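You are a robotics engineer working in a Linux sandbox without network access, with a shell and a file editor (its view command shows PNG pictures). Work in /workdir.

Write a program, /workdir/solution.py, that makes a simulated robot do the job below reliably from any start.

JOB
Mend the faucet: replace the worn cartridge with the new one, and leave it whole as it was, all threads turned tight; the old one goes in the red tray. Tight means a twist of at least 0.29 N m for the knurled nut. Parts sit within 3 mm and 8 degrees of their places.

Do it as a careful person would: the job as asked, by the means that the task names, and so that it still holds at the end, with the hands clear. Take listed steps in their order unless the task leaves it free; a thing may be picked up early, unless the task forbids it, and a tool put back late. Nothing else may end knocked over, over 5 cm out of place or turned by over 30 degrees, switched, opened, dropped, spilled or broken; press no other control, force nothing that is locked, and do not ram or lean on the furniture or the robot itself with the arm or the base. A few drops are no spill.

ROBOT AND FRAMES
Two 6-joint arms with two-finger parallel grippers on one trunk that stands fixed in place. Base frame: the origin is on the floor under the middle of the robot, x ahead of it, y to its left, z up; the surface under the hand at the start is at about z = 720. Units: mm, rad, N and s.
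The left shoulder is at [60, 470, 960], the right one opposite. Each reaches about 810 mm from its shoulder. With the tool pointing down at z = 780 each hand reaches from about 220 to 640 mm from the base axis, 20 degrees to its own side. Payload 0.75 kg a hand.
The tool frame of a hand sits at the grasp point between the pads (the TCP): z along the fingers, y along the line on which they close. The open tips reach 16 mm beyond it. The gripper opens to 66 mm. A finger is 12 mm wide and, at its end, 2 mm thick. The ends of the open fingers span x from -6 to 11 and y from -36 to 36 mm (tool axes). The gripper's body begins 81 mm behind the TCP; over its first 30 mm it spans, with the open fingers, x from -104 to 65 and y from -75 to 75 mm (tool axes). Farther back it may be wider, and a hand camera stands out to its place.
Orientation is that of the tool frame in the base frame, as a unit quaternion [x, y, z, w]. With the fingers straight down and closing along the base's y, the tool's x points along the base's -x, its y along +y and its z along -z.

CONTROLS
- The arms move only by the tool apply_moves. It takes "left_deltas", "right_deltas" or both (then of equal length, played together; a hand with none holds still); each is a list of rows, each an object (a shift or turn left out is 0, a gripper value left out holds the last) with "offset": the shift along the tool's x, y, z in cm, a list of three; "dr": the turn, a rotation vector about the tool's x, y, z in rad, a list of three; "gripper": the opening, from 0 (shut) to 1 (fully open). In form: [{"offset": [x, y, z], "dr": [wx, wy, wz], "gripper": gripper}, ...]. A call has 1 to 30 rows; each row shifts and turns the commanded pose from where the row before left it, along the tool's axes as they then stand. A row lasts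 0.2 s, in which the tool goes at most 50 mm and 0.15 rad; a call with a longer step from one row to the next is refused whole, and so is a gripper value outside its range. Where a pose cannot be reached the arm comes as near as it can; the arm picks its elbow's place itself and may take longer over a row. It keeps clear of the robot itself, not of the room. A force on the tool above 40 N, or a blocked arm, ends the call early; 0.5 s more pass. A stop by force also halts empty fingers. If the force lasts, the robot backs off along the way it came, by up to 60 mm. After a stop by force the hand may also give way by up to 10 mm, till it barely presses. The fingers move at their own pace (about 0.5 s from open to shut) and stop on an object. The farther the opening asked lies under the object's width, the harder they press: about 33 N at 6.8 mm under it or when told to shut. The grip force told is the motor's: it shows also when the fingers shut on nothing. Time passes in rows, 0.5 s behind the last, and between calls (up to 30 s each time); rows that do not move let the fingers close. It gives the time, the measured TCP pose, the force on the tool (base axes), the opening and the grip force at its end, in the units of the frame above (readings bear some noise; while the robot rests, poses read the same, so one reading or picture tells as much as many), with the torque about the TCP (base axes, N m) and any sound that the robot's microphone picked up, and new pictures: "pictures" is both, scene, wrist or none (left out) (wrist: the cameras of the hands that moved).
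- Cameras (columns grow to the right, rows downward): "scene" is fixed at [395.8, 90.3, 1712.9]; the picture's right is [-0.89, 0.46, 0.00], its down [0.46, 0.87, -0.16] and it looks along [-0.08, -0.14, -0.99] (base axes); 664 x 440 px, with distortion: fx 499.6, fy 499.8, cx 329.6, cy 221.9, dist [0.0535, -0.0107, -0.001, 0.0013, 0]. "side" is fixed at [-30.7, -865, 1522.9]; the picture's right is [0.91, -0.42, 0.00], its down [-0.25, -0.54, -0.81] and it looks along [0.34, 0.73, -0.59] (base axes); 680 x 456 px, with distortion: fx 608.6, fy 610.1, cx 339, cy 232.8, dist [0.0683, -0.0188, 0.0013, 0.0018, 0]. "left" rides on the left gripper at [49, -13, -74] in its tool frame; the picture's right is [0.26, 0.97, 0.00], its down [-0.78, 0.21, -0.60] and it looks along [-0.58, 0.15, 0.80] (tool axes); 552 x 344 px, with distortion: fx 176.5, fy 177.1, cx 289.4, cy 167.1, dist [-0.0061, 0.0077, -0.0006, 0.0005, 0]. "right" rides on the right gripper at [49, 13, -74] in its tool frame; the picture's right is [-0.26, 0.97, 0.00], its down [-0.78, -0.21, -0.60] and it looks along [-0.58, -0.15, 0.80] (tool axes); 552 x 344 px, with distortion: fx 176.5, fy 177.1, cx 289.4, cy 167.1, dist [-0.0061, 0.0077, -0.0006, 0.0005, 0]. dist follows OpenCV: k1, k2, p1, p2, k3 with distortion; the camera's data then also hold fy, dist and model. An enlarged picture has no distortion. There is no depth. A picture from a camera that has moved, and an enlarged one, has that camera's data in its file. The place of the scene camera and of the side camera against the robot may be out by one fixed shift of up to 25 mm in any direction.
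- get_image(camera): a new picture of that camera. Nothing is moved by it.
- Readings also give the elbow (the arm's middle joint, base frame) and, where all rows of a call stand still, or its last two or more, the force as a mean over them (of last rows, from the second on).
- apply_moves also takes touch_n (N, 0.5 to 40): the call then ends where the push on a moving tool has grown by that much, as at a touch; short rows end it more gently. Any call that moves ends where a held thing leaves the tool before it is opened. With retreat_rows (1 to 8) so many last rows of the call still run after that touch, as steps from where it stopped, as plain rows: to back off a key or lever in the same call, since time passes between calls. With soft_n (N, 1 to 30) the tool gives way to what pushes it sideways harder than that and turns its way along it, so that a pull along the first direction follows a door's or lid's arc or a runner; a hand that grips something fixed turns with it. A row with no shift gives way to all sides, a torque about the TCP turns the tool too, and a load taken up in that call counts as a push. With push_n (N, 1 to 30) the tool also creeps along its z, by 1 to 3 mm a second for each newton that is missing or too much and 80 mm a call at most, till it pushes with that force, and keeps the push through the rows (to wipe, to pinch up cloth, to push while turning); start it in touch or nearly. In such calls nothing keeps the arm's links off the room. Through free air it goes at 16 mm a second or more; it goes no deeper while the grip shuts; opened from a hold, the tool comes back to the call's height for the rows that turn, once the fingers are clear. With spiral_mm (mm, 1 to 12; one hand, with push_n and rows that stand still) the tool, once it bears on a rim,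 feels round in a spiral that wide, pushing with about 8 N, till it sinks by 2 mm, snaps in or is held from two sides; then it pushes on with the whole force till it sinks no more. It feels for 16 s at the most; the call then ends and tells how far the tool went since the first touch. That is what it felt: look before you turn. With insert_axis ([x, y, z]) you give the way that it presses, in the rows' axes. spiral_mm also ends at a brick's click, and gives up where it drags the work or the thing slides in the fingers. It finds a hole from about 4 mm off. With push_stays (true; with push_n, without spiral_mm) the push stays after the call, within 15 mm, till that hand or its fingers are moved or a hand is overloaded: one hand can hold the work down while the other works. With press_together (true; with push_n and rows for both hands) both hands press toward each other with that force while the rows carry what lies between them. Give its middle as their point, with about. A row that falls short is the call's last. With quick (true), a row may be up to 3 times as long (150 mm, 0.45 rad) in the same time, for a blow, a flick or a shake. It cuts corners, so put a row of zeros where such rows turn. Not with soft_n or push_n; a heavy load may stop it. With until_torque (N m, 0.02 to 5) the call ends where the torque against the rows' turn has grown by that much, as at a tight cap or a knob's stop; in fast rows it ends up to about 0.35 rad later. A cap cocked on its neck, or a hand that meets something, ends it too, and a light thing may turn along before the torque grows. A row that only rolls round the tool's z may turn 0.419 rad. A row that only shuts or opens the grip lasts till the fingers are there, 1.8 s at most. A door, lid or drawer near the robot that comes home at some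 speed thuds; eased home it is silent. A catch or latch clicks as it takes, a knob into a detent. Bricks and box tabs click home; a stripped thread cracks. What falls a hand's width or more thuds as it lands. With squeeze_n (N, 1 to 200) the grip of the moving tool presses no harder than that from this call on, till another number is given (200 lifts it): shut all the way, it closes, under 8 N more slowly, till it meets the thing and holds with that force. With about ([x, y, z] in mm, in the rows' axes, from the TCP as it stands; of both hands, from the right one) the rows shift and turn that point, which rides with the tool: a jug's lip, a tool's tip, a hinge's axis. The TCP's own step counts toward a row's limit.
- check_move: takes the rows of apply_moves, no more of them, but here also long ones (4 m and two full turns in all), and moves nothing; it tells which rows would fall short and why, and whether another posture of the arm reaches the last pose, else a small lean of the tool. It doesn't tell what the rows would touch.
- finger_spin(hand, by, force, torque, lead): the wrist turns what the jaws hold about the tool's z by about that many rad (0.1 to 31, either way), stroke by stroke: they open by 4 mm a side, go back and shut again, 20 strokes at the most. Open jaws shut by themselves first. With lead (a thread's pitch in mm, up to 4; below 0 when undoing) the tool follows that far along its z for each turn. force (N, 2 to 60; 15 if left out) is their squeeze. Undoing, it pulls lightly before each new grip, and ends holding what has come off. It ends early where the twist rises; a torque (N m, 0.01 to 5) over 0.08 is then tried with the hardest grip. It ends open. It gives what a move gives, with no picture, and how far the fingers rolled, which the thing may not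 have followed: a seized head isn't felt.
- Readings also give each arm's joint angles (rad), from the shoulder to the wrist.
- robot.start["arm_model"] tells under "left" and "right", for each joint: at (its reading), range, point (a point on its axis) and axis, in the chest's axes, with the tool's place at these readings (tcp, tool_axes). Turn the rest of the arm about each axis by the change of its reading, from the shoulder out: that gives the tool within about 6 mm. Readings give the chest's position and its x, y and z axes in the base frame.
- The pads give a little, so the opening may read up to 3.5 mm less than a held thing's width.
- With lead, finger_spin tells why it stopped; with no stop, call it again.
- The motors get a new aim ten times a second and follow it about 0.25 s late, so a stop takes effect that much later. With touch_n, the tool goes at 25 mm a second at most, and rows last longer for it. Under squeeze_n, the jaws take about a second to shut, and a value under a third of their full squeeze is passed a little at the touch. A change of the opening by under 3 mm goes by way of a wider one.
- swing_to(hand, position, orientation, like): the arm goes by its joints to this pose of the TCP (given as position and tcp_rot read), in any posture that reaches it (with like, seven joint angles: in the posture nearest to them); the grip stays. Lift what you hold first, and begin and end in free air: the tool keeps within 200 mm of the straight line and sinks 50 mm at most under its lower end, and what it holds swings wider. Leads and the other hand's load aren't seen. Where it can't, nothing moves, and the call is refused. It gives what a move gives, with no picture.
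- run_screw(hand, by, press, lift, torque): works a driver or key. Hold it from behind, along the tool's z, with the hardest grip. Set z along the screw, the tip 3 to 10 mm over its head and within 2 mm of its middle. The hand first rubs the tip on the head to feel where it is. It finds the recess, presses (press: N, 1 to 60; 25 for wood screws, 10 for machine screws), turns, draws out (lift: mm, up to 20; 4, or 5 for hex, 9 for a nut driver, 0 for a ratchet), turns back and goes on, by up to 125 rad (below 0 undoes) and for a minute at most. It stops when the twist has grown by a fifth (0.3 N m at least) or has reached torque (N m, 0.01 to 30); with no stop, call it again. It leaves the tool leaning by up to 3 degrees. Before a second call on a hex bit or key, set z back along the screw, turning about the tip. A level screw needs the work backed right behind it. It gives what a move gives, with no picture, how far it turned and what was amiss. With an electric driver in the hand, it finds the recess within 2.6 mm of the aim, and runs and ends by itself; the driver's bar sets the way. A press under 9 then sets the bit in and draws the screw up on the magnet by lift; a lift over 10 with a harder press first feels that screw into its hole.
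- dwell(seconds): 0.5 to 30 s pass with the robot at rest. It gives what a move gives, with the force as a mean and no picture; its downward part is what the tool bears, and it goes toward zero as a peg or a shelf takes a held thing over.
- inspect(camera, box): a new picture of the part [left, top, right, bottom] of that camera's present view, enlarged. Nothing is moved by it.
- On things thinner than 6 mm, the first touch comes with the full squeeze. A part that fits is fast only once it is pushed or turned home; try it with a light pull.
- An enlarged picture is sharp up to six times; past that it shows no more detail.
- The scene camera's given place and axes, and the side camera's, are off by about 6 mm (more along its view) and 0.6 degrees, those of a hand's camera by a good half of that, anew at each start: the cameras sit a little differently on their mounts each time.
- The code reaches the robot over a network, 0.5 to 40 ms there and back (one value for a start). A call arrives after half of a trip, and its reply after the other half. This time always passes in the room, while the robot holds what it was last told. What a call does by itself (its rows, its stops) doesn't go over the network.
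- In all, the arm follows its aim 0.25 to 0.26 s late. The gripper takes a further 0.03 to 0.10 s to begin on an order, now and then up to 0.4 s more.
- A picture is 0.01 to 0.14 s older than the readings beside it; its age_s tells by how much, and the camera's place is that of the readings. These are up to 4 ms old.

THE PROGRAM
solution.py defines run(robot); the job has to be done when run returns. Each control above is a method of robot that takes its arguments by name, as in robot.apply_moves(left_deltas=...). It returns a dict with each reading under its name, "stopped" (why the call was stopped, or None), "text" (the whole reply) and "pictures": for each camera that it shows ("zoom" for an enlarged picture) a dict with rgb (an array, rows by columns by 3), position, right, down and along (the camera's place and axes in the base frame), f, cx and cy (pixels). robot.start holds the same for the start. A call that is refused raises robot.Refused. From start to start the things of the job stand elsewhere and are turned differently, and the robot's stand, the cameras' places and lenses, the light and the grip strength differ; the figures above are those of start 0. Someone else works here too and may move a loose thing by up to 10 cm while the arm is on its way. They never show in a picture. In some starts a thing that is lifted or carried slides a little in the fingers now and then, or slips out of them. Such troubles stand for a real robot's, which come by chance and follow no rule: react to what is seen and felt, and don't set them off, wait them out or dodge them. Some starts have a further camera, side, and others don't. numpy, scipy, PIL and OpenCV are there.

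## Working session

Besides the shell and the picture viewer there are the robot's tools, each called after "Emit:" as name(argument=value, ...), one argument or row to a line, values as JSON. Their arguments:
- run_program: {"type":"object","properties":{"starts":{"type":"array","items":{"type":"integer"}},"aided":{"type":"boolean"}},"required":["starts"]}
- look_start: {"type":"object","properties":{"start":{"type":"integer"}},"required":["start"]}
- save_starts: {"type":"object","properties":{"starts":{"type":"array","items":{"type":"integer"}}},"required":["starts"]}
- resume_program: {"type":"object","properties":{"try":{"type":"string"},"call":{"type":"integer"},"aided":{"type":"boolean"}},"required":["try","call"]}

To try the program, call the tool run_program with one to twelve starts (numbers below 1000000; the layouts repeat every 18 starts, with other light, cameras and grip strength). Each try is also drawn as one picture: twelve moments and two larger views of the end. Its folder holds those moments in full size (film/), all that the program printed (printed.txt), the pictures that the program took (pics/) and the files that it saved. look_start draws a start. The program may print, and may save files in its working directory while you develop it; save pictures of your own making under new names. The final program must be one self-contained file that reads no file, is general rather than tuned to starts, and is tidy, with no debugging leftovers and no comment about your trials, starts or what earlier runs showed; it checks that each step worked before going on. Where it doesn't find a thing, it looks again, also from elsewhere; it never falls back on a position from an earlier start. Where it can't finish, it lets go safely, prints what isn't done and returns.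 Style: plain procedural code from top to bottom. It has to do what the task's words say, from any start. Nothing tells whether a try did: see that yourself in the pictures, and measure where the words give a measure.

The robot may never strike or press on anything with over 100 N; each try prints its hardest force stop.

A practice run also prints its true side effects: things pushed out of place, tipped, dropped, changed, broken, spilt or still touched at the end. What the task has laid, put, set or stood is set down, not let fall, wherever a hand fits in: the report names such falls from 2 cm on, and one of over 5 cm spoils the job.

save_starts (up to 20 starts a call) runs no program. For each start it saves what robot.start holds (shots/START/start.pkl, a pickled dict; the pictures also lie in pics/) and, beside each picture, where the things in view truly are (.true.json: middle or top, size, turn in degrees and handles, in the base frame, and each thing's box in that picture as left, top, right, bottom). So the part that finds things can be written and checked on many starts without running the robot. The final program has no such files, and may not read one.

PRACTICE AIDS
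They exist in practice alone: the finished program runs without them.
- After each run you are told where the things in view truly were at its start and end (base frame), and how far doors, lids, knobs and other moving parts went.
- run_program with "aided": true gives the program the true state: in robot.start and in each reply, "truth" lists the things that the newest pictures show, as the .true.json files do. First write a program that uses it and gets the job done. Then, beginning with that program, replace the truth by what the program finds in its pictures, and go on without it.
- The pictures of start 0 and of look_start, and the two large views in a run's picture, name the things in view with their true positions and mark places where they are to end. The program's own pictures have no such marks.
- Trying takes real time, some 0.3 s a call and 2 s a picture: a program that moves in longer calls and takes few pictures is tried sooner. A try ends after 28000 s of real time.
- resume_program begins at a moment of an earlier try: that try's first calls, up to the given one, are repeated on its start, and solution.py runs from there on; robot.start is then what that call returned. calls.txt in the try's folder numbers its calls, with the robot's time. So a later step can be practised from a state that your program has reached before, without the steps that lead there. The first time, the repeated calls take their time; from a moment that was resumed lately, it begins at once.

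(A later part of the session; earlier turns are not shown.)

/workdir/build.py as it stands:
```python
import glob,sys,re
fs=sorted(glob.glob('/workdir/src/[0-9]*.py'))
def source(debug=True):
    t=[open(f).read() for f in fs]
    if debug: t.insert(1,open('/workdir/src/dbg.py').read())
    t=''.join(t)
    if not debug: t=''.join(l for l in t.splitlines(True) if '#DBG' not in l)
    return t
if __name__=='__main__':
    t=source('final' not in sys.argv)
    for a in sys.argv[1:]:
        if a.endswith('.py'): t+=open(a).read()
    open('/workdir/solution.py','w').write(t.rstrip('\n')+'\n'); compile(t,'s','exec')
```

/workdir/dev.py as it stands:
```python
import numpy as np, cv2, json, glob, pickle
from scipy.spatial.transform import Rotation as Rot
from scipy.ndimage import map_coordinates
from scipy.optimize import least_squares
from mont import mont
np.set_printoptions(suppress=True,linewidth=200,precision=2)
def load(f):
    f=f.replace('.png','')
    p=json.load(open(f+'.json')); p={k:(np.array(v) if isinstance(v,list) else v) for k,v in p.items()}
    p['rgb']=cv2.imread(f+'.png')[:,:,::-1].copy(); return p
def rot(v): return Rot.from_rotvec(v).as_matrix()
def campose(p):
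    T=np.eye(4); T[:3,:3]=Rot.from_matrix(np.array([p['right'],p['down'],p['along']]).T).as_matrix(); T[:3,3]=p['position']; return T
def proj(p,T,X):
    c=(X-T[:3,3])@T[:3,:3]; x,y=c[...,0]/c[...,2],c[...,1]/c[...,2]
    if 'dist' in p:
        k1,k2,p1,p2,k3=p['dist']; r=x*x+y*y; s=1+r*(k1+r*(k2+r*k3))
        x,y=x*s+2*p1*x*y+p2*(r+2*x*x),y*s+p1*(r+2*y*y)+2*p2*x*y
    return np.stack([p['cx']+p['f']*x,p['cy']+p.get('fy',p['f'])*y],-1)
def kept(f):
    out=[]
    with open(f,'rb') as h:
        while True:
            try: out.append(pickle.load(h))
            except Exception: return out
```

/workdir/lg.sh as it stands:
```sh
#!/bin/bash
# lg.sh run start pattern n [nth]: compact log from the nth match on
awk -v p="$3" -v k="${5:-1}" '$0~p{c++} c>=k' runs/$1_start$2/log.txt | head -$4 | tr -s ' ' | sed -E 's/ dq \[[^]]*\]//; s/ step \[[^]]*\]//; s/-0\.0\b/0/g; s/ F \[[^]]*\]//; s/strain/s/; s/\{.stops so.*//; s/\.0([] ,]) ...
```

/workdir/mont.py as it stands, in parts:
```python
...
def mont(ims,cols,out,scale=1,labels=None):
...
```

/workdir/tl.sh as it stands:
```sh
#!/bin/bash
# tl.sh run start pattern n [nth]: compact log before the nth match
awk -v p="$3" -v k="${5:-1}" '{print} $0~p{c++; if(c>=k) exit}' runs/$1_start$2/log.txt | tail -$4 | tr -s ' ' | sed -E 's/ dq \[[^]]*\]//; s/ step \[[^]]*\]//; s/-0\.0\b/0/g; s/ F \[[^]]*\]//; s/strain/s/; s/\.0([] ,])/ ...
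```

```bash
cd /workdir && awk '/MISHAP/{c++} c>=1&&c<=2' runs/032_start111/log.txt | grep -v "^  File\|^    [a-z_~^ ]*(\|Traceback\|~~\|\^\^\|marks\|^$" | cut -c1-210 | head -50
```

```text
    spot = free_spot(arm, shared)
    raise Mishap(f'the {part.name} slipped out of the fingers')
<run_path>.Mishap: the handle slipped out of the fingers
        . 190.7 r 12 [394.2 -83.7 921.0] dq [84.5 513.7 -654.4 -13.8 174.3 823.0] lag [-4 3 15 2 0 -5] F [-16 -17 -3] 0.02 w 0.0 23.5    
      travel [-0.5 1.3 1.0 0.3 -0.2 -0.0]
      set_aim 191.4 [-3 6 14 2 0 -3]  
    see 37 faucet q 0.8 [394.1 -82.8 719.8 -0.0 -0.1 0.8]
        . 193.1 r 5 [393.9 -81.7 920.8] dq [3.8 -1.2 -0.1 0.6 0.8 3.6] lag [-3 50 -11 -4 11 -3] F [17 16 0] 0.08 w 0.0 23.3    
      travel [0.2 -1.1 1.2 0.3 -0.2 -0.0]
      set_aim 193.8 [-2 49 -10 -4 10 -3]  
    see 38 faucet q 0.81 [394.3 -82.6 719.7 -0.0 -0.1 0.8]
== find handle 193.8
        . 196.9 r 12 [320.9 -214.4 939.6] dq [-85.3 -512.0 720.9 0.6 -225.1 -6.6] lag [3 34 -1 -5 5 -2] F [12 13 1] 0.07 w 0.0 23.4    
      travel [2.6 2.0 -2.6 -0.4 0.5 -0.4]
      set_aim 197.6 [3 34 -1 -5 5 -2]  
    see 39 handle q 0.21 [320.6 -198.9 719.5 -0.9 -0.8 3.0]
    see 39 handle q 0.14 [335.9 -195.6 747.4 1.3 2.8 -2.7]
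    see 39 handle q 0.25 [306.2 -201.0 743.9 51.0 9.8 9.9]
    see 39 handle q 0.27 [356.5 -189.9 715.6 -54.8 5.2 -6.2]
        . 201.6 r 7 [322.4 -211.9 1027.5] dq [2.6 -57.3 -231.7 3.5 301.3 14.1] lag [-1 36 16 0 -2 2] F [1 0 -10] -0.04 w 0.0 23.2    
      travel [1.0 -0.5 -0.5 -0.2 -0.2 0.3]
      set_aim 202.3 [-1 34 16 0 -3 2]  
    see 40 handle q 0.38 [381.1 -254.1 719.1 -1.4 1.3 -75.9]
    see 40 handle q 0.4 [380.6 -254.6 748.7 -3.4 -1.2 169.8]
    see 40 handle q 0.4 [356.8 -240.1 843.5 19.2 -53.0 -64.6]
    see 40 handle q 0.61 [356.5 -134.0 707.5 -53.9 5.5 -6.7]
        . 208.9 r 8 [279.1 -280.2 1005.2] dq [-56.6 -252.1 353.4 -10.5 -111.5 -4.4] lag [7 26 -1 -2 4 4] F [12 11 4] -0.05 w 0.0 24.1    
      travel [0.9 0.2 -3.2 -0.2 0.6 -0.3]
      set_aim 209.6 [5 25 0 -2 2 3]  
    see 41 handle q 0.46 [351.0 -275.1 720.8 -0.8 0.7 179.7]
    see 41 handle q 0.35 [356.9 -266.6 748.0 -0.6 -2.0 -174.6]
    see 41 handle q 0.34 [393.8 -281.9 648.3 -48.8 -21.8 -157.4]
    see 41 handle q 0.44 [348.4 -312.0 758.2 -53.8 -1.7 2.9]
        . 215.9 r 9 [279.1 -139.7 1002.2] dq [275.6 350.0 -395.1 3.1 56.1 8.2] lag [1 -1 18 -4 -5 6] F [-9 -13 -6] -0.02 w 0.0 23.2    
      travel [0.9 -0.3 -0.2 -0.0 0.1 -0.0]
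      set_aim 216.6 [1 0 16 -4 -5 6]  
    see 42 handle q 0.3 [307.7 -66.4 719.9 -0.3 1.7 -172.6]
    see 42 handle q 0.29 [345.2 -141.3 745.8 2.8 -0.9 10.4]
    see 42 handle q 0.49 [341.2 -120.1 676.9 -55.5 -0.9 -178.8]
    see 42 handle q 0.46 [326.6 -124.9 736.4 -55.4 -1.6 2.5]
        . 223.8 r 11 [419.1 -278.9 1001.8] dq [-494.4 32.0 -42.6 1.9 13.3 -1.0] lag [4 1 17 -1 -3 -4] F [-14 -6 -6] 0.05 w 0.0 23.2    
      travel [0.9 -1.1 0.2 -0.1 -0.1 -0.2]
      set_aim 224.5 [3 3 15 -1 -3 -4]  
    see 43 handle q 0.35 [498.9 -355.0 719.6 0.6 -2.5 95.3]
    see 43 handle q 0.4 [384.2 -258.7 746.2 5.0 2.4 -71.4]
    see 43 handle q 0.46 [513.7 -436.9 424.1 -20.6 49.4 113.0]
    see 43 handle q 0.46 [490.0 -213.2 589.1 -16.0 -52.6 72.3]
        . 231.9 r 9 [421.5 -140.7 1000.7] dq [255.8 295.8 -441.5 -7.1 149.4 6.3] lag [-4 8 9 0 2 7] F [-18 -16 -8] -0.01 w 0.0 23.4    
      travel [-1.5 0.7 1.3 0.3 -0.1 0.3]
      set_aim 232.6 [-4 8 8 0 1 7]  
```

```bash
cd /workdir && grep "see .* handle q 0.[7-9]\|MISHAP\|STOP\|hold cost\|==\|see .. handle q 0.0 " runs/032_start111/log.txt | tail -n +8 | tr -s ' ' | sed -E 's/ dq \[[^]]*\]//' | cut -c1-170 | head -32; ./tl.sh 032 111 MISHAP 16 2
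```

```text
 . 187.0 r 14 [323.5 -209.5 957.9] lag [69 274 -236 2 -12 80] F [-10 -10 -4] 0.01 w 0.0 23.5 HEARD thud STOP stopped in row 11 (right hand): the held thing left the tool;
MISHAP the handle slipped out of the fingers Traceback (most recent call last):
== find handle 193.8
 hold cost 157.56
== pick_up right handle 280.5 [-3.8 0.0 6.3 54.5 0.0 -0.0]
MISHAP the handle is no longer where it was Traceback (most recent call last):
 . 295.3 r 3 [480.6 -33.8 780.0] lag [-1 59 0 6 5 -3] F [15 16 0] -0.01 w 63.9 0.1 STOP stopped in row 3 (right hand): the force on the tool passed its limit at 40 N (the
 . 297.6 r 4 [480.7 -33.7 787.2] lag [1 49 9 0 0 2] F [-22 -22 -1] 0.02 w 63.9 0.1 STOP stopped in row 4 (right hand): the force on the tool passed its limit at 40 N (the
 . 299.8 r 4 [481.2 -32.5 795.3] lag [1 53 10 2 -9 3] F [10 12 1] -0.07 w 63.9 0.0 STOP stopped in row 4 (right hand): the force on the tool passed its limit at 40 N (the
 . 301.6 r 4 [481.0 -32.5 797.1] lag [1 55 16 1 -17 4] F [-17 -17 -1] -0.01 w 63.9 0.0 STOP stopped in row 3 (right hand): the force on the tool passed its limit at 40 N 
 . 303.5 r 11 [482.0 -32.1 807.7] lag [-2 349 -224 7 111 -11] F [-24 -25 0] 0.02 w 63.9 0.0 STOP stopped in row 4 (right hand): the force on the tool passed its limit at 
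== find handle 314.5
 hold cost 30.28
== pick_up right handle 321.5 [-3.9 0.0 6.6 55.3 0.0 -180.0]
MISHAP the handle is no longer where it was Traceback (most recent call last):
 . 336.0 r 4 [497.6 -30.3 776.8] lag [1 53 11 -1 -4 0] F [-22 -20 0] -0.03 w 63.9 0.0 STOP stopped in row 3 (right hand): the force on the tool passed its limit at 40 N (
 . 342.5 r 3 [498.3 -29.5 800.3] lag [-1 47 14 -2 -4 5] F [-22 -20 0] 0.01 w 63.9 0.2 STOP stopped in row 3 (right hand): the force on the tool passed its limit at 40 N (
== find handle 354.2
 hold cost 56.86
== pick_up right handle 361.2 [-3.7 0.0 10.7 53.5 0.0 180.0]
MISHAP the handle is no longer where it was Traceback (most recent call last):
== find handle 392.9
 see 68 handle q 0.0 [385.1 24.9 720.0 0.0 0.0 -12.0]
 see 68 handle q 0.72 [482.5 -21.0 703.8 -52.7 -13.5 -166.1]
 hold cost 175.53
== pick_up right handle 432.0 [9.1 0.0 8.7 -57.2 0.0 180.0]
MISHAP the handle is no longer where it was Traceback (most recent call last):
 . 452.8 r 3 [464.7 -38.0 794.1] lag [1 43 13 0 -3 -5] F [-22 -21 0] -0.1 w 63.9 0.1 STOP stopped in row 3 (right hand): the force on the tool passed its limit at 40 N (t
 see 50 handle q 0.37 [474.9 -40.8 749.1 -0.3 -2.8 155.1]
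 see 50 handle q 0.6 [484.6 -39.6 740 -54.9 -7.2 -177.8]
 marks 0.29 0.52
 see 50 handle q 0.52 [485.5 -41 737.3 -54.8 -7.5 7.1]
 marks 0.56 0.53
 see 50 handle q 0.55 [485.6 -36.7 734.8 -54.8 -7.6 6]
 marks 0.88 0.63
 hold cost 157.56
== pick_up right handle 280.5 [-3.8 0 6.3 54.5 0 0]
 . 286.7 r 12 [480.7 -37.8 917.6] lag [-2 47 7 2 0 -5] 0.03 w 63.9 0 
 travel [1.4 1.5 4.4 0.5 -0.3 -0.2]
 set_aim 287.4 [-1 47 7 2 0 -5] 
 . 290.8 r 14 [480.8 -34.9 773.7] lag [1 -5 26 -1 -12 3] -0.01 w 63.9 0.1 
 travel [1.3 -1.4 -0.4 -0.2 0 -0.1]
 see 51 handle q 0.35 [483.4 -44.3 736.7 -52.8 -9.9 5.5]
MISHAP the handle is no longer where it was Traceback (most recent call last):
```

View /workdir/runs/032_start111/film.png

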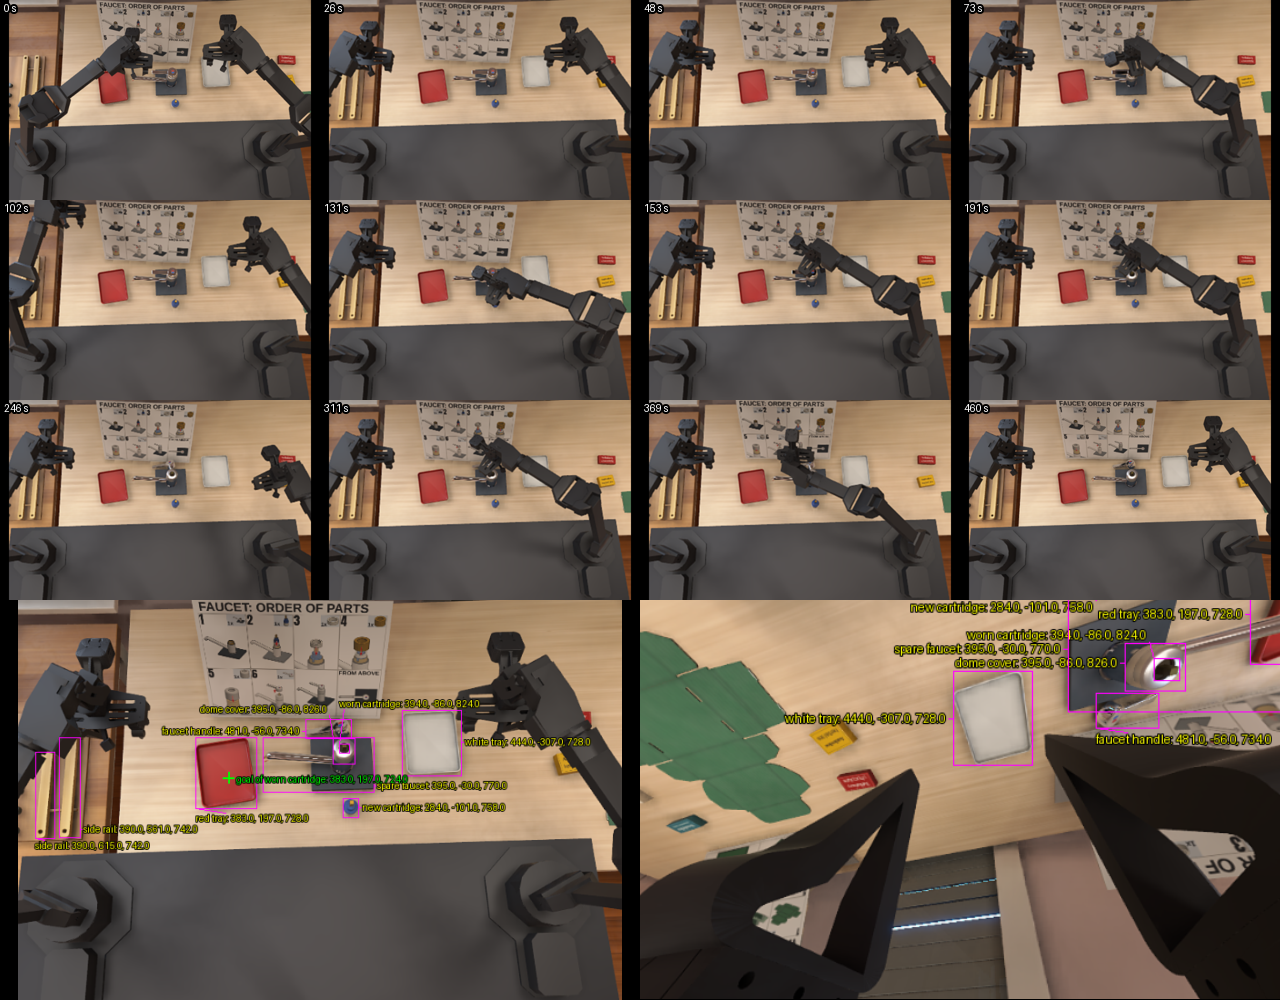

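```bash
cd /workdir && grep "see \(4[4-9]\|5[0-9]\) handle" runs/032_start111/log.txt | tr -s ' ' | cut -c1-70 | paste - - - - | sed 's/see [0-9]* handle q//2g' | head -16; cat ov.py; python3 ov.py 032 111:44,49,50,51
```

```text
 see 44 handle q 0.28 [483.4 -208.5 719.7 -0.4 -0.8 115.1]	  0.39 [469.8 -138.0 745.8 -3.3 -1.2 98.8]	  0.43 [470.5 -56.8 741.8 -54.6 -14.3 -165.1]	  0.64 [474.9 -139.4 789.6 -54.4 2.7 -4.0]
 see 45 handle q 0.38 [465.5 -132.0 718.4 -1.9 -0.0 0.2]	  0.34 [471.1 -130.9 746.7 -4.9 -0.0 106.8]	  0.37 [457.8 -129.6 751.6 51.1 -19.9 -16.9]	  0.52 [484.8 -148.1 756.0 -55.2 2.7 -0.2]
 see 45 handle q 0.57 [481.8 -142.1 776.5 -55.1 3.0 -1.1]	  0.43 [351.0 -341.3 722.2 -0.1 -1.1 4.0]	  0.34 [358.3 -358.6 749.8 -1.4 -2.3 -4.5]	  0.36 [334.5 -352.1 801.0 -56.0 -2.2 -178.2]
 see 46 handle q 0.47 [374.4 -338.1 704.6 -52.6 9.2 -8.2]	  0.36 [320.5 -26.1 716.8 4.2 -1.2 177.0]	  0.3 [343.9 -30.0 747.6 -0.1 -1.3 163.6]	  0.46 [390.2 -15.9 538.2 -54.1 -10.3 -168.0]
 see 47 handle q 0.25 [349.3 -70.9 635.8 -55.8 0.1 -0.1]	  0.39 [479.8 -378.1 720.3 -1.2 1.2 92.3]	  0.39 [496.8 -364.4 743.2 -0.7 0.5 90.0]	  0.47 [456.1 -398.2 796.1 -7.6 56.3 99.6]
 see 48 handle q 0.44 [520.0 -341.5 527.6 -18.6 -51.1 69.9]	  0.14 [379.2 51.0 720.2 -0.2 0.1 -13.4]	  0.19 [390.1 63.5 750.5 1.1 3.0 -12.5]	  0.68 [483.1 -45.2 716.3 -52.9 -13.3 -166.0]
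 see 49 handle q 0.52 [506.4 51.4 757.3 -51.0 17.7 -18.0]	  0.37 [466.0 -42.2 714.2 1.0 1.5 178.9]	  0.37 [474.9 -40.8 749.1 -0.3 -2.8 155.1]	  0.6 [484.6 -39.6 740.0 -54.9 -7.2 -177.8]
 see 50 handle q 0.52 [485.5 -41.0 737.3 -54.8 -7.5 7.1]	  0.55 [485.6 -36.7 734.8 -54.8 -7.6 6.0]	  0.35 [483.4 -44.3 736.7 -52.8 -9.9 5.5]	  0.49 [465.3 -26.1 718.6 -3.2 1.4 -179.9]
 see 54 handle q 0.44 [476.3 -23.4 749.0 2.0 -0.8 -170.1]	  0.69 [504.9 -37.2 717.9 -54.9 4.2 170.7]	  0.52 [483.6 -38.3 747.6 -55.2 -6.2 7.4]	  0.4 [497.8 -37.4 717.6 -4.4 2.4 174.1]
 see 55 handle q 0.34 [490.3 -39.1 749.4 5.3 2.8 -5.1]	  0.68 [500.8 -28.9 734.8 -55.4 3.3 178.5]	  0.43 [501.1 -35.9 739.1 -53.4 -5.0 6.1]	  0.44 [500.5 -33.8 743.3 -55.0 3.8 178.4]
 see 59 handle q 0.41 [493.4 -18.4 719.1 -6.0 -0.7 -171.9]	  0.38 [490.7 -19.9 745.3 4.6 -3.9 -164.9]	  0.61 [516.8 -25.0 726.4 -54.7 1.4 179.9]	  0.51 [498.9 -42.9 779.4 -53.7 2.4 -6.8]
from lab import *
import sys
# ov.py run start:view,view ...   overlay of the fits made in these views
ims=[];L=[]
for a in sys.argv[2:]:
    s,ns=a.split(':'); d=f'runs/{sys.argv[1]}_start{s}'; V,get=views(d); F=kept(d+'/fits.pkl')
    for n in map(int,ns.split(',')):
        f=[x for x in F if x[0]==n]; im=overlay(get(n),[x[2] for x in f],scale=1); ims.append(cv2.resize(im,(720,round(720*im.shape[0]/im.shape[1])))); L.append(f'{s}:{n} '+' '.join(f'{x[1][:4]} {x[2].quality:.2f}' for x in f))
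mont(ims,2 if len(ims)<5 else 3,'v/a.png',1 if len(ims)<5 else .72,L)
```

View /workdir/v/a.png

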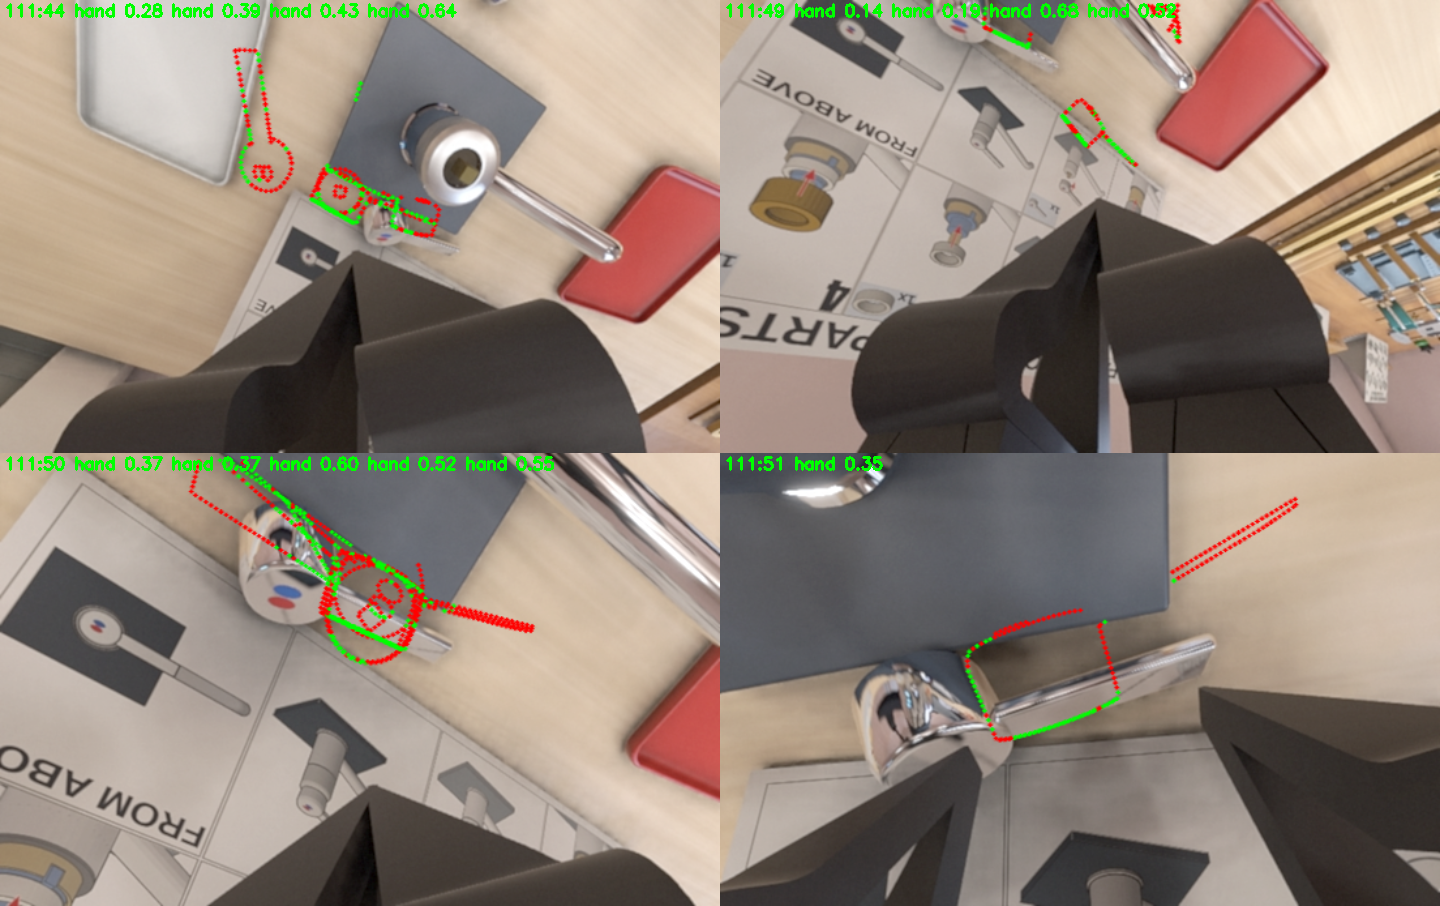

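```bash
cd /workdir && grep "ON handle" runs/032_start106/log.txt | head -3; grep -h "   spot" runs/032_start107/log.txt | tr '\n' ' '; echo; grep -c "   spot" runs/032_start*/log.txt | cut -d_ -f2 | sed 's/.log.txt//' | tr '\n' ' '; echo; ./tl.sh 032 104 MISHAP 4 1;  ./tl.sh 032 104 MISHAP 26 2; cat > g11.py <<'E'
from lab import *
import sys
B=kept(sys.argv[1]+'/bare.pkl'); ims=[];L=[]
for i in map(int,sys.argv[2:]):
    bare,room,c=B[i]; im=np.dstack([bare*110,bare*110+(room>42)*100,bare*110]).astype(np.uint8); cv2.circle(im,(int((c[1]+660)/3),int((c[0]-160)/3)),3,(0,0,255),-1); ims.append(im[::-1,::-1].copy()); L.append(str(i))
mont(ims,3,'v/a.png',1,L)
E
python3 g11.py runs/032_start107 0 2 3 4 5 8
```

```text
   ON handle [-0.2 0.4 128.8 2.1 0.8 -2.9]
   ON handle [-0.1 0.5 128.7 2.0 0.2 -0.5]
   ON handle [0.0 0.3 129.1 1.4 0.2 -2.0]
   spot [286.0 -297.0] 65.8    spot [460.0 -531.0] 80.05    spot [325.0 -534.0] 80.78    spot [433.0 -381.0] 56.92    spot [355.0 -276.0] 42.36    spot [436.0 -375.0] 58.94    spot [355.0 -276.0] 42.36    spot [415.0 -381.0] 60.0    spot [355.0 -276.0] 42.36     spot = free_spot(arm, shared)    spot [424.0 -378.0] 60.0    spot [358.0 -279.0] 44.27    spot [412.0 -381.0] 59.77    spot [358.0 -279.0] 43.68    spot [424.0 -378.0] 60.0    spot [355.0 -276.0] 42.36     spot = free_spot(arm, shared)    spot [442.0 -375.0] 60.3    spot [571.0 -501.0] 79.43    spot [394.0 -588.0] 56.36    spot [268.0 0.0] 81.88 
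start100:5 start101:8 start102:7 start103:5 start104:5 start105:5 start106:5 start107:21 start108:5 start109:5 start110:5 start111:2 
 . 356.3 r 3 [395.1 -84.1 867.4] lag [3 55 10 -2 -1 6] -0.06 w 44.9 30.2 
 . 358 r 3 [395 -83.3 873] lag [3 52 10 2 0 7] -0.05 w 9.6 29.8  nudge [0.5 0.3 21.8 0 -0.1 0.1] rise 4 s 0.0
MISHAP the nut slipped out of the fingers Traceback (most recent call last):
 . 390.5 r 4 [398 -81.7 857.5] lag [0 10 -12 2 14 0] -0.01 w 61.4 0  nudge [0.5 0.4 -20.5 0.6 -0.8 0] rise -6 s 0.0
 . 391.9 r 4 [397.8 -81.6 851] lag [0 12 -14 3 16 -1] -0.02 w 61.4 0  nudge [0.1 -0.1 -15.9 0.4 -0.6 0] rise -6 s 0.0
 . 393.2 r 4 [396.4 -83.1 842.3] lag [0 7 5 4 -1 -1] -0.03 w 61.4 0.2  nudge [0.2 -0.2 -9.4 0.5 -0.6 0] rise -6 s 0.0
 crept [1.6 1.3 -0.7 0.2 -0.5 0] s 0.0
 . 396.1 r 12 [396.4 -87.5 840.8] lag [0 10 5 -2 -1 -11] 0.02 w 61.4 0.1 
 see 60 faucet q 0.94 [396 -83.8 719.8 0.1 0.1 0]
 see 60 nut q 0.87 [396.1 -83.5 814.3 0 -0.1 27]
 ON nut [0 0 94.4 -0.1 -0.2 27]
 . 397 r 1 [396.3 -87.4 840.6] lag [-2 13 0 -2 1 -4] 0.09 w 61.4 0.2  nudge [-1.8 0.3 -3.7 0.6 -0.4 0] rise 0 s 0.0
 . 397.7 r 1 [396.2 -87 840.7] lag [-3 13 0 -2 6 1] 0.03 w 61.4 0.2  nudge [-0.2 2.1 -3.3 0.6 -0.3 0.4] rise 0 s 0.0
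 . 398.4 r 1 [396.8 -85.3 840] lag [-4 13 3 -1 -2 4] -0.01 w 61.4 0.1  nudge [-0.1 1.7 -3.4 0.5 -0.3 0.5] rise 0 s 0.0
 settled [-0.7 0.1 -2.8 0.1 0 0.4] 3
 . 399.9 r 1 [395.6 -84.5 839.8] lag [-2 13 4 2 -3 0] 0.02 w 44.2 29.6 
 . 400.6 r 1 [395.6 -84.4 839.8] lag [0 22 6 0 1 2] 0.06 w 44.2 29.9 
 . 402.6 r 5 [381.2 -71 840.1] lag [29 22 5 29 7 18] -0.19 w 33 29 
 . 403.9 r 4 [380.9 -71 840.2] lag [11 51 13 15 -7 7] -0.14 w 32.7 28.6  nudge [0 0 6 0 0 0] rise 4 s 0.0
 . 405.3 r 1 [380.9 -68.6 850.8] lag [14 38 13 14 -4 1] -0.01 w 0 21.4 STOP stopped in row 1 (right hand): the held thing left the tool; the commanded pose is now the measured one {'stopped 
 set_aim 405.9 [0 22 6 1 1 0] stopped (right hand): the held thing left the tool; the commanded pose is now the measured one 
MISHAP the nut slipped out of the fingers Traceback (most recent call last):
```

View /workdir/v/a.png

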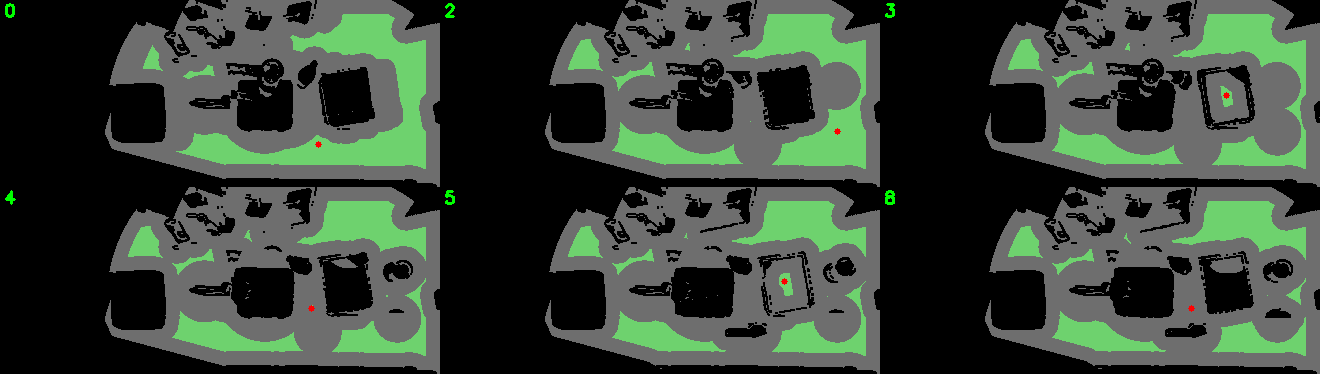

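```bash
cd /workdir && ./lg.sh 032 104 MISHAP 400 2 | grep -A14 "ON nut" | grep "ON\|w 4[0-9]\|w 3[0-9]\|crept" | head -16; echo; grep -l "nut slipped" runs/0{28,31}_start*/printed.txt; for r in 028 031; do for d in $(grep -l "nut slipped" runs/${r}_start*/printed.txt); do s=$(echo $d | sed 's/.*start\([0-9]*\).*/\1/'); echo $r $s; ./tl.sh $r $s "MISHAP the nut slipped" 22 1 | grep -v "w 6[0-9]\|see\|settled\|set_aim"; done; done; echo nominal;  ./tl.sh 032 104 MISHAP 75 1 | grep -v "w 6[0-9]\|see\|settled\|set_aim" | head -16
```

```text
 ON nut [0.3 -0.1 94.9 0.2 0 -44.3]
 crept [1.6 0.9 0.9 0.6 -0.4 -0.2] s 0.0
 ON nut [0.4 -0.1 94.4 0 -0.2 -41.5]
 . 451.1 r 1 [394.3 -86.4 836] lag [3 20 -5 2 6 -3] -0.06 w 44.2 30.1 
 . 451.8 r 1 [394.1 -86.5 836.3] lag [0 21 7 0 1 0] 0.03 w 44.2 29.8 
 . 453.3 r 5 [395.4 -85 836.3] lag [1 21 7 0 1 4] 0 w 44.2 29.9 
 . 454.6 r 4 [395.3 -85.7 837.1] lag [1 51 9 -1 -3 -3] -0.01 w 44.2 29.9  nudge [0 0 6 0 0 0] rise 4 s 0.0
 . 455.7 r 3 [394.6 -85.4 840.5] lag [1 52 11 2 -2 -5] 0.1 w 44.2 29.6  nudge [0.2 0.8 5.2 0.2 -0.1 -0.4] rise 4 s 0.0
 . 456.4 r 1 [394.9 -84.8 841.7] lag [2 54 8 2 0 -6] 0.1 w 44.2 29.9  nudge [0.9 0.4 1.8 0.1 -0.2 -0.1] rise 1.94 s 0.0
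 crept [0.6 -0.2 0.6 0 -0.2 -0.1] s 0.0
 . 457.4 r 2 [395.2 -85 844.2] lag [1 56 7 2 0 -6] 0.09 w 44.2 30.3  nudge [0 0 3.3 0 0 0] rise 3.02 s 0.0
 crept [-0.3 0.2 0.8 0 0 0] s 0.0
 . 458.5 r 3 [394.6 -85.6 848.3] lag [1 54 10 2 1 -6] 0.03 w 44.2 29.7  nudge [0 0 43.4 0 0 0] rise 4 s 0.0
 . 459.6 r 3 [395.6 -85.2 854.3] lag [0 51 10 2 1 0] 0.01 w 44.2 30.7  nudge [0.6 0.7 39.4 0 -0.1 0] rise 4 s 0.0

runs/028_start60/printed.txt
runs/031_start88/printed.txt
028 60
 ON nut [0 0 94.5 -0.1 -0.2 26]
 . 442.8 r 1 [434.5 -80.5 837.7] lag [-1 15 6 -5 -4 6] -0.01 w 44 29.7 
 . 443.6 r 1 [434.6 -80.5 837.8] lag [0 23 7 0 0 0] -0.06 w 44 29.8 
 . 445.6 r 5 [421 -66.2 837.6] lag [26 23 9 23 -1 8] -0.09 w 34.9 28 
 . 446.9 r 4 [421.1 -66 839.9] lag [11 50 12 13 -8 6] -0.11 w 34 25.9  nudge [0 0 6 0 0 0] rise 4 s 0.0
 . 448.5 r 2 [418.4 -62.8 847.5] lag [16 42 12 17 -8 -1] 0.02 w 0 23.6 STOP stopped in row 2 (right hand): the held thing left the tool; the commanded pose is now the measured one {'stopped 
MISHAP the nut slipped out of the fingers Traceback (most recent call last):
031 88
 crept [0.2 0.2 0.5 0.4 0.4 -0.1] s 0.0
 ON nut [0.2 0 94.5 -0.1 0 -97.8]
 . 420.1 l 1 [441.4 8.1 838.9] lag [-1 -3 40 1 -22 0] -0.03 w 44.4 33.2 
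 . 420.9 l 1 [441.4 8.1 838.9] lag [0 25 7 0 0 0] 0.03 w 44.4 33.3 
 . 423 l 5 [458.5 16.8 838.9] lag [-23 19 19 -23 -23 -2] -0.05 w 37.7 32.6 
 . 424.9 l 4 [463.4 22.2 848.1] lag [-20 38 20 -20 -14 -1] 0.03 w 0 23.7 STOP stopped in row 4 (left hand): the held thing left the tool; the commanded pose is now the measured one  nudge [0
MISHAP the nut slipped out of the fingers Traceback (most recent call last):
nominal
 . 293.8 r 1 [395.2 -85.7 833.4] lag [0 22 7 0 0 0] -0.02 w 44.2 30.2 
 . 299 r 23 [393.8 -85.3 834.7] lag [2 20 5 -3 4 6] -0.12 w 44.2 29.5 
 . 299.7 r 1 [393.8 -85.3 834.7] lag [0 21 8 0 -1 0] -0.11 w 44.2 30 
 ON nut [0 0 91.3 -0.1 -0.2 -149.2]
 . 313.2 r 1 [395.7 -84.3 834.5] lag [0 23 5 1 1 0] 0 w 44.9 30.7 
 . 313.9 r 1 [395.7 -84.3 834.5] lag [0 22 7 0 0 0] -0.02 w 44.9 30 
 . 319.2 r 23 [395.1 -84.4 835.5] lag [0 20 6 -3 3 7] 0 w 44.9 30.1 
 . 319.9 r 1 [395 -84.4 835.4] lag [0 23 6 0 2 0] -0.05 w 44.9 30.1 
 ON nut [0 0 92.6 -0.1 -0.2 -147.8]
 . 328.3 r 1 [395.7 -84.4 835.9] lag [1 24 2 1 -7 -2] 0.07 w 44.2 30.2 
 . 329 r 1 [395.6 -84.4 836] lag [0 22 7 0 1 0] 0 w 44.2 30.4 
 . 334.1 r 23 [395.1 -84.3 837] lag [0 21 5 -4 3 9] -0.03 w 44.2 29.9 
 . 334.8 r 1 [395.1 -84.4 837] lag [0 22 7 0 0 -3] -0.02 w 44.2 29.9 
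 ON nut [0 0 94 -0.1 -0.2 -148.5]
 . 343.2 r 1 [395.3 -85.3 837.2] lag [0 23 5 2 -2 -4] 0.01 w 44.9 30.2 
 . 343.9 r 1 [395.3 -85.3 837.2] lag [0 22 7 0 0 0] -0.04 w 44.9 30.1 
```

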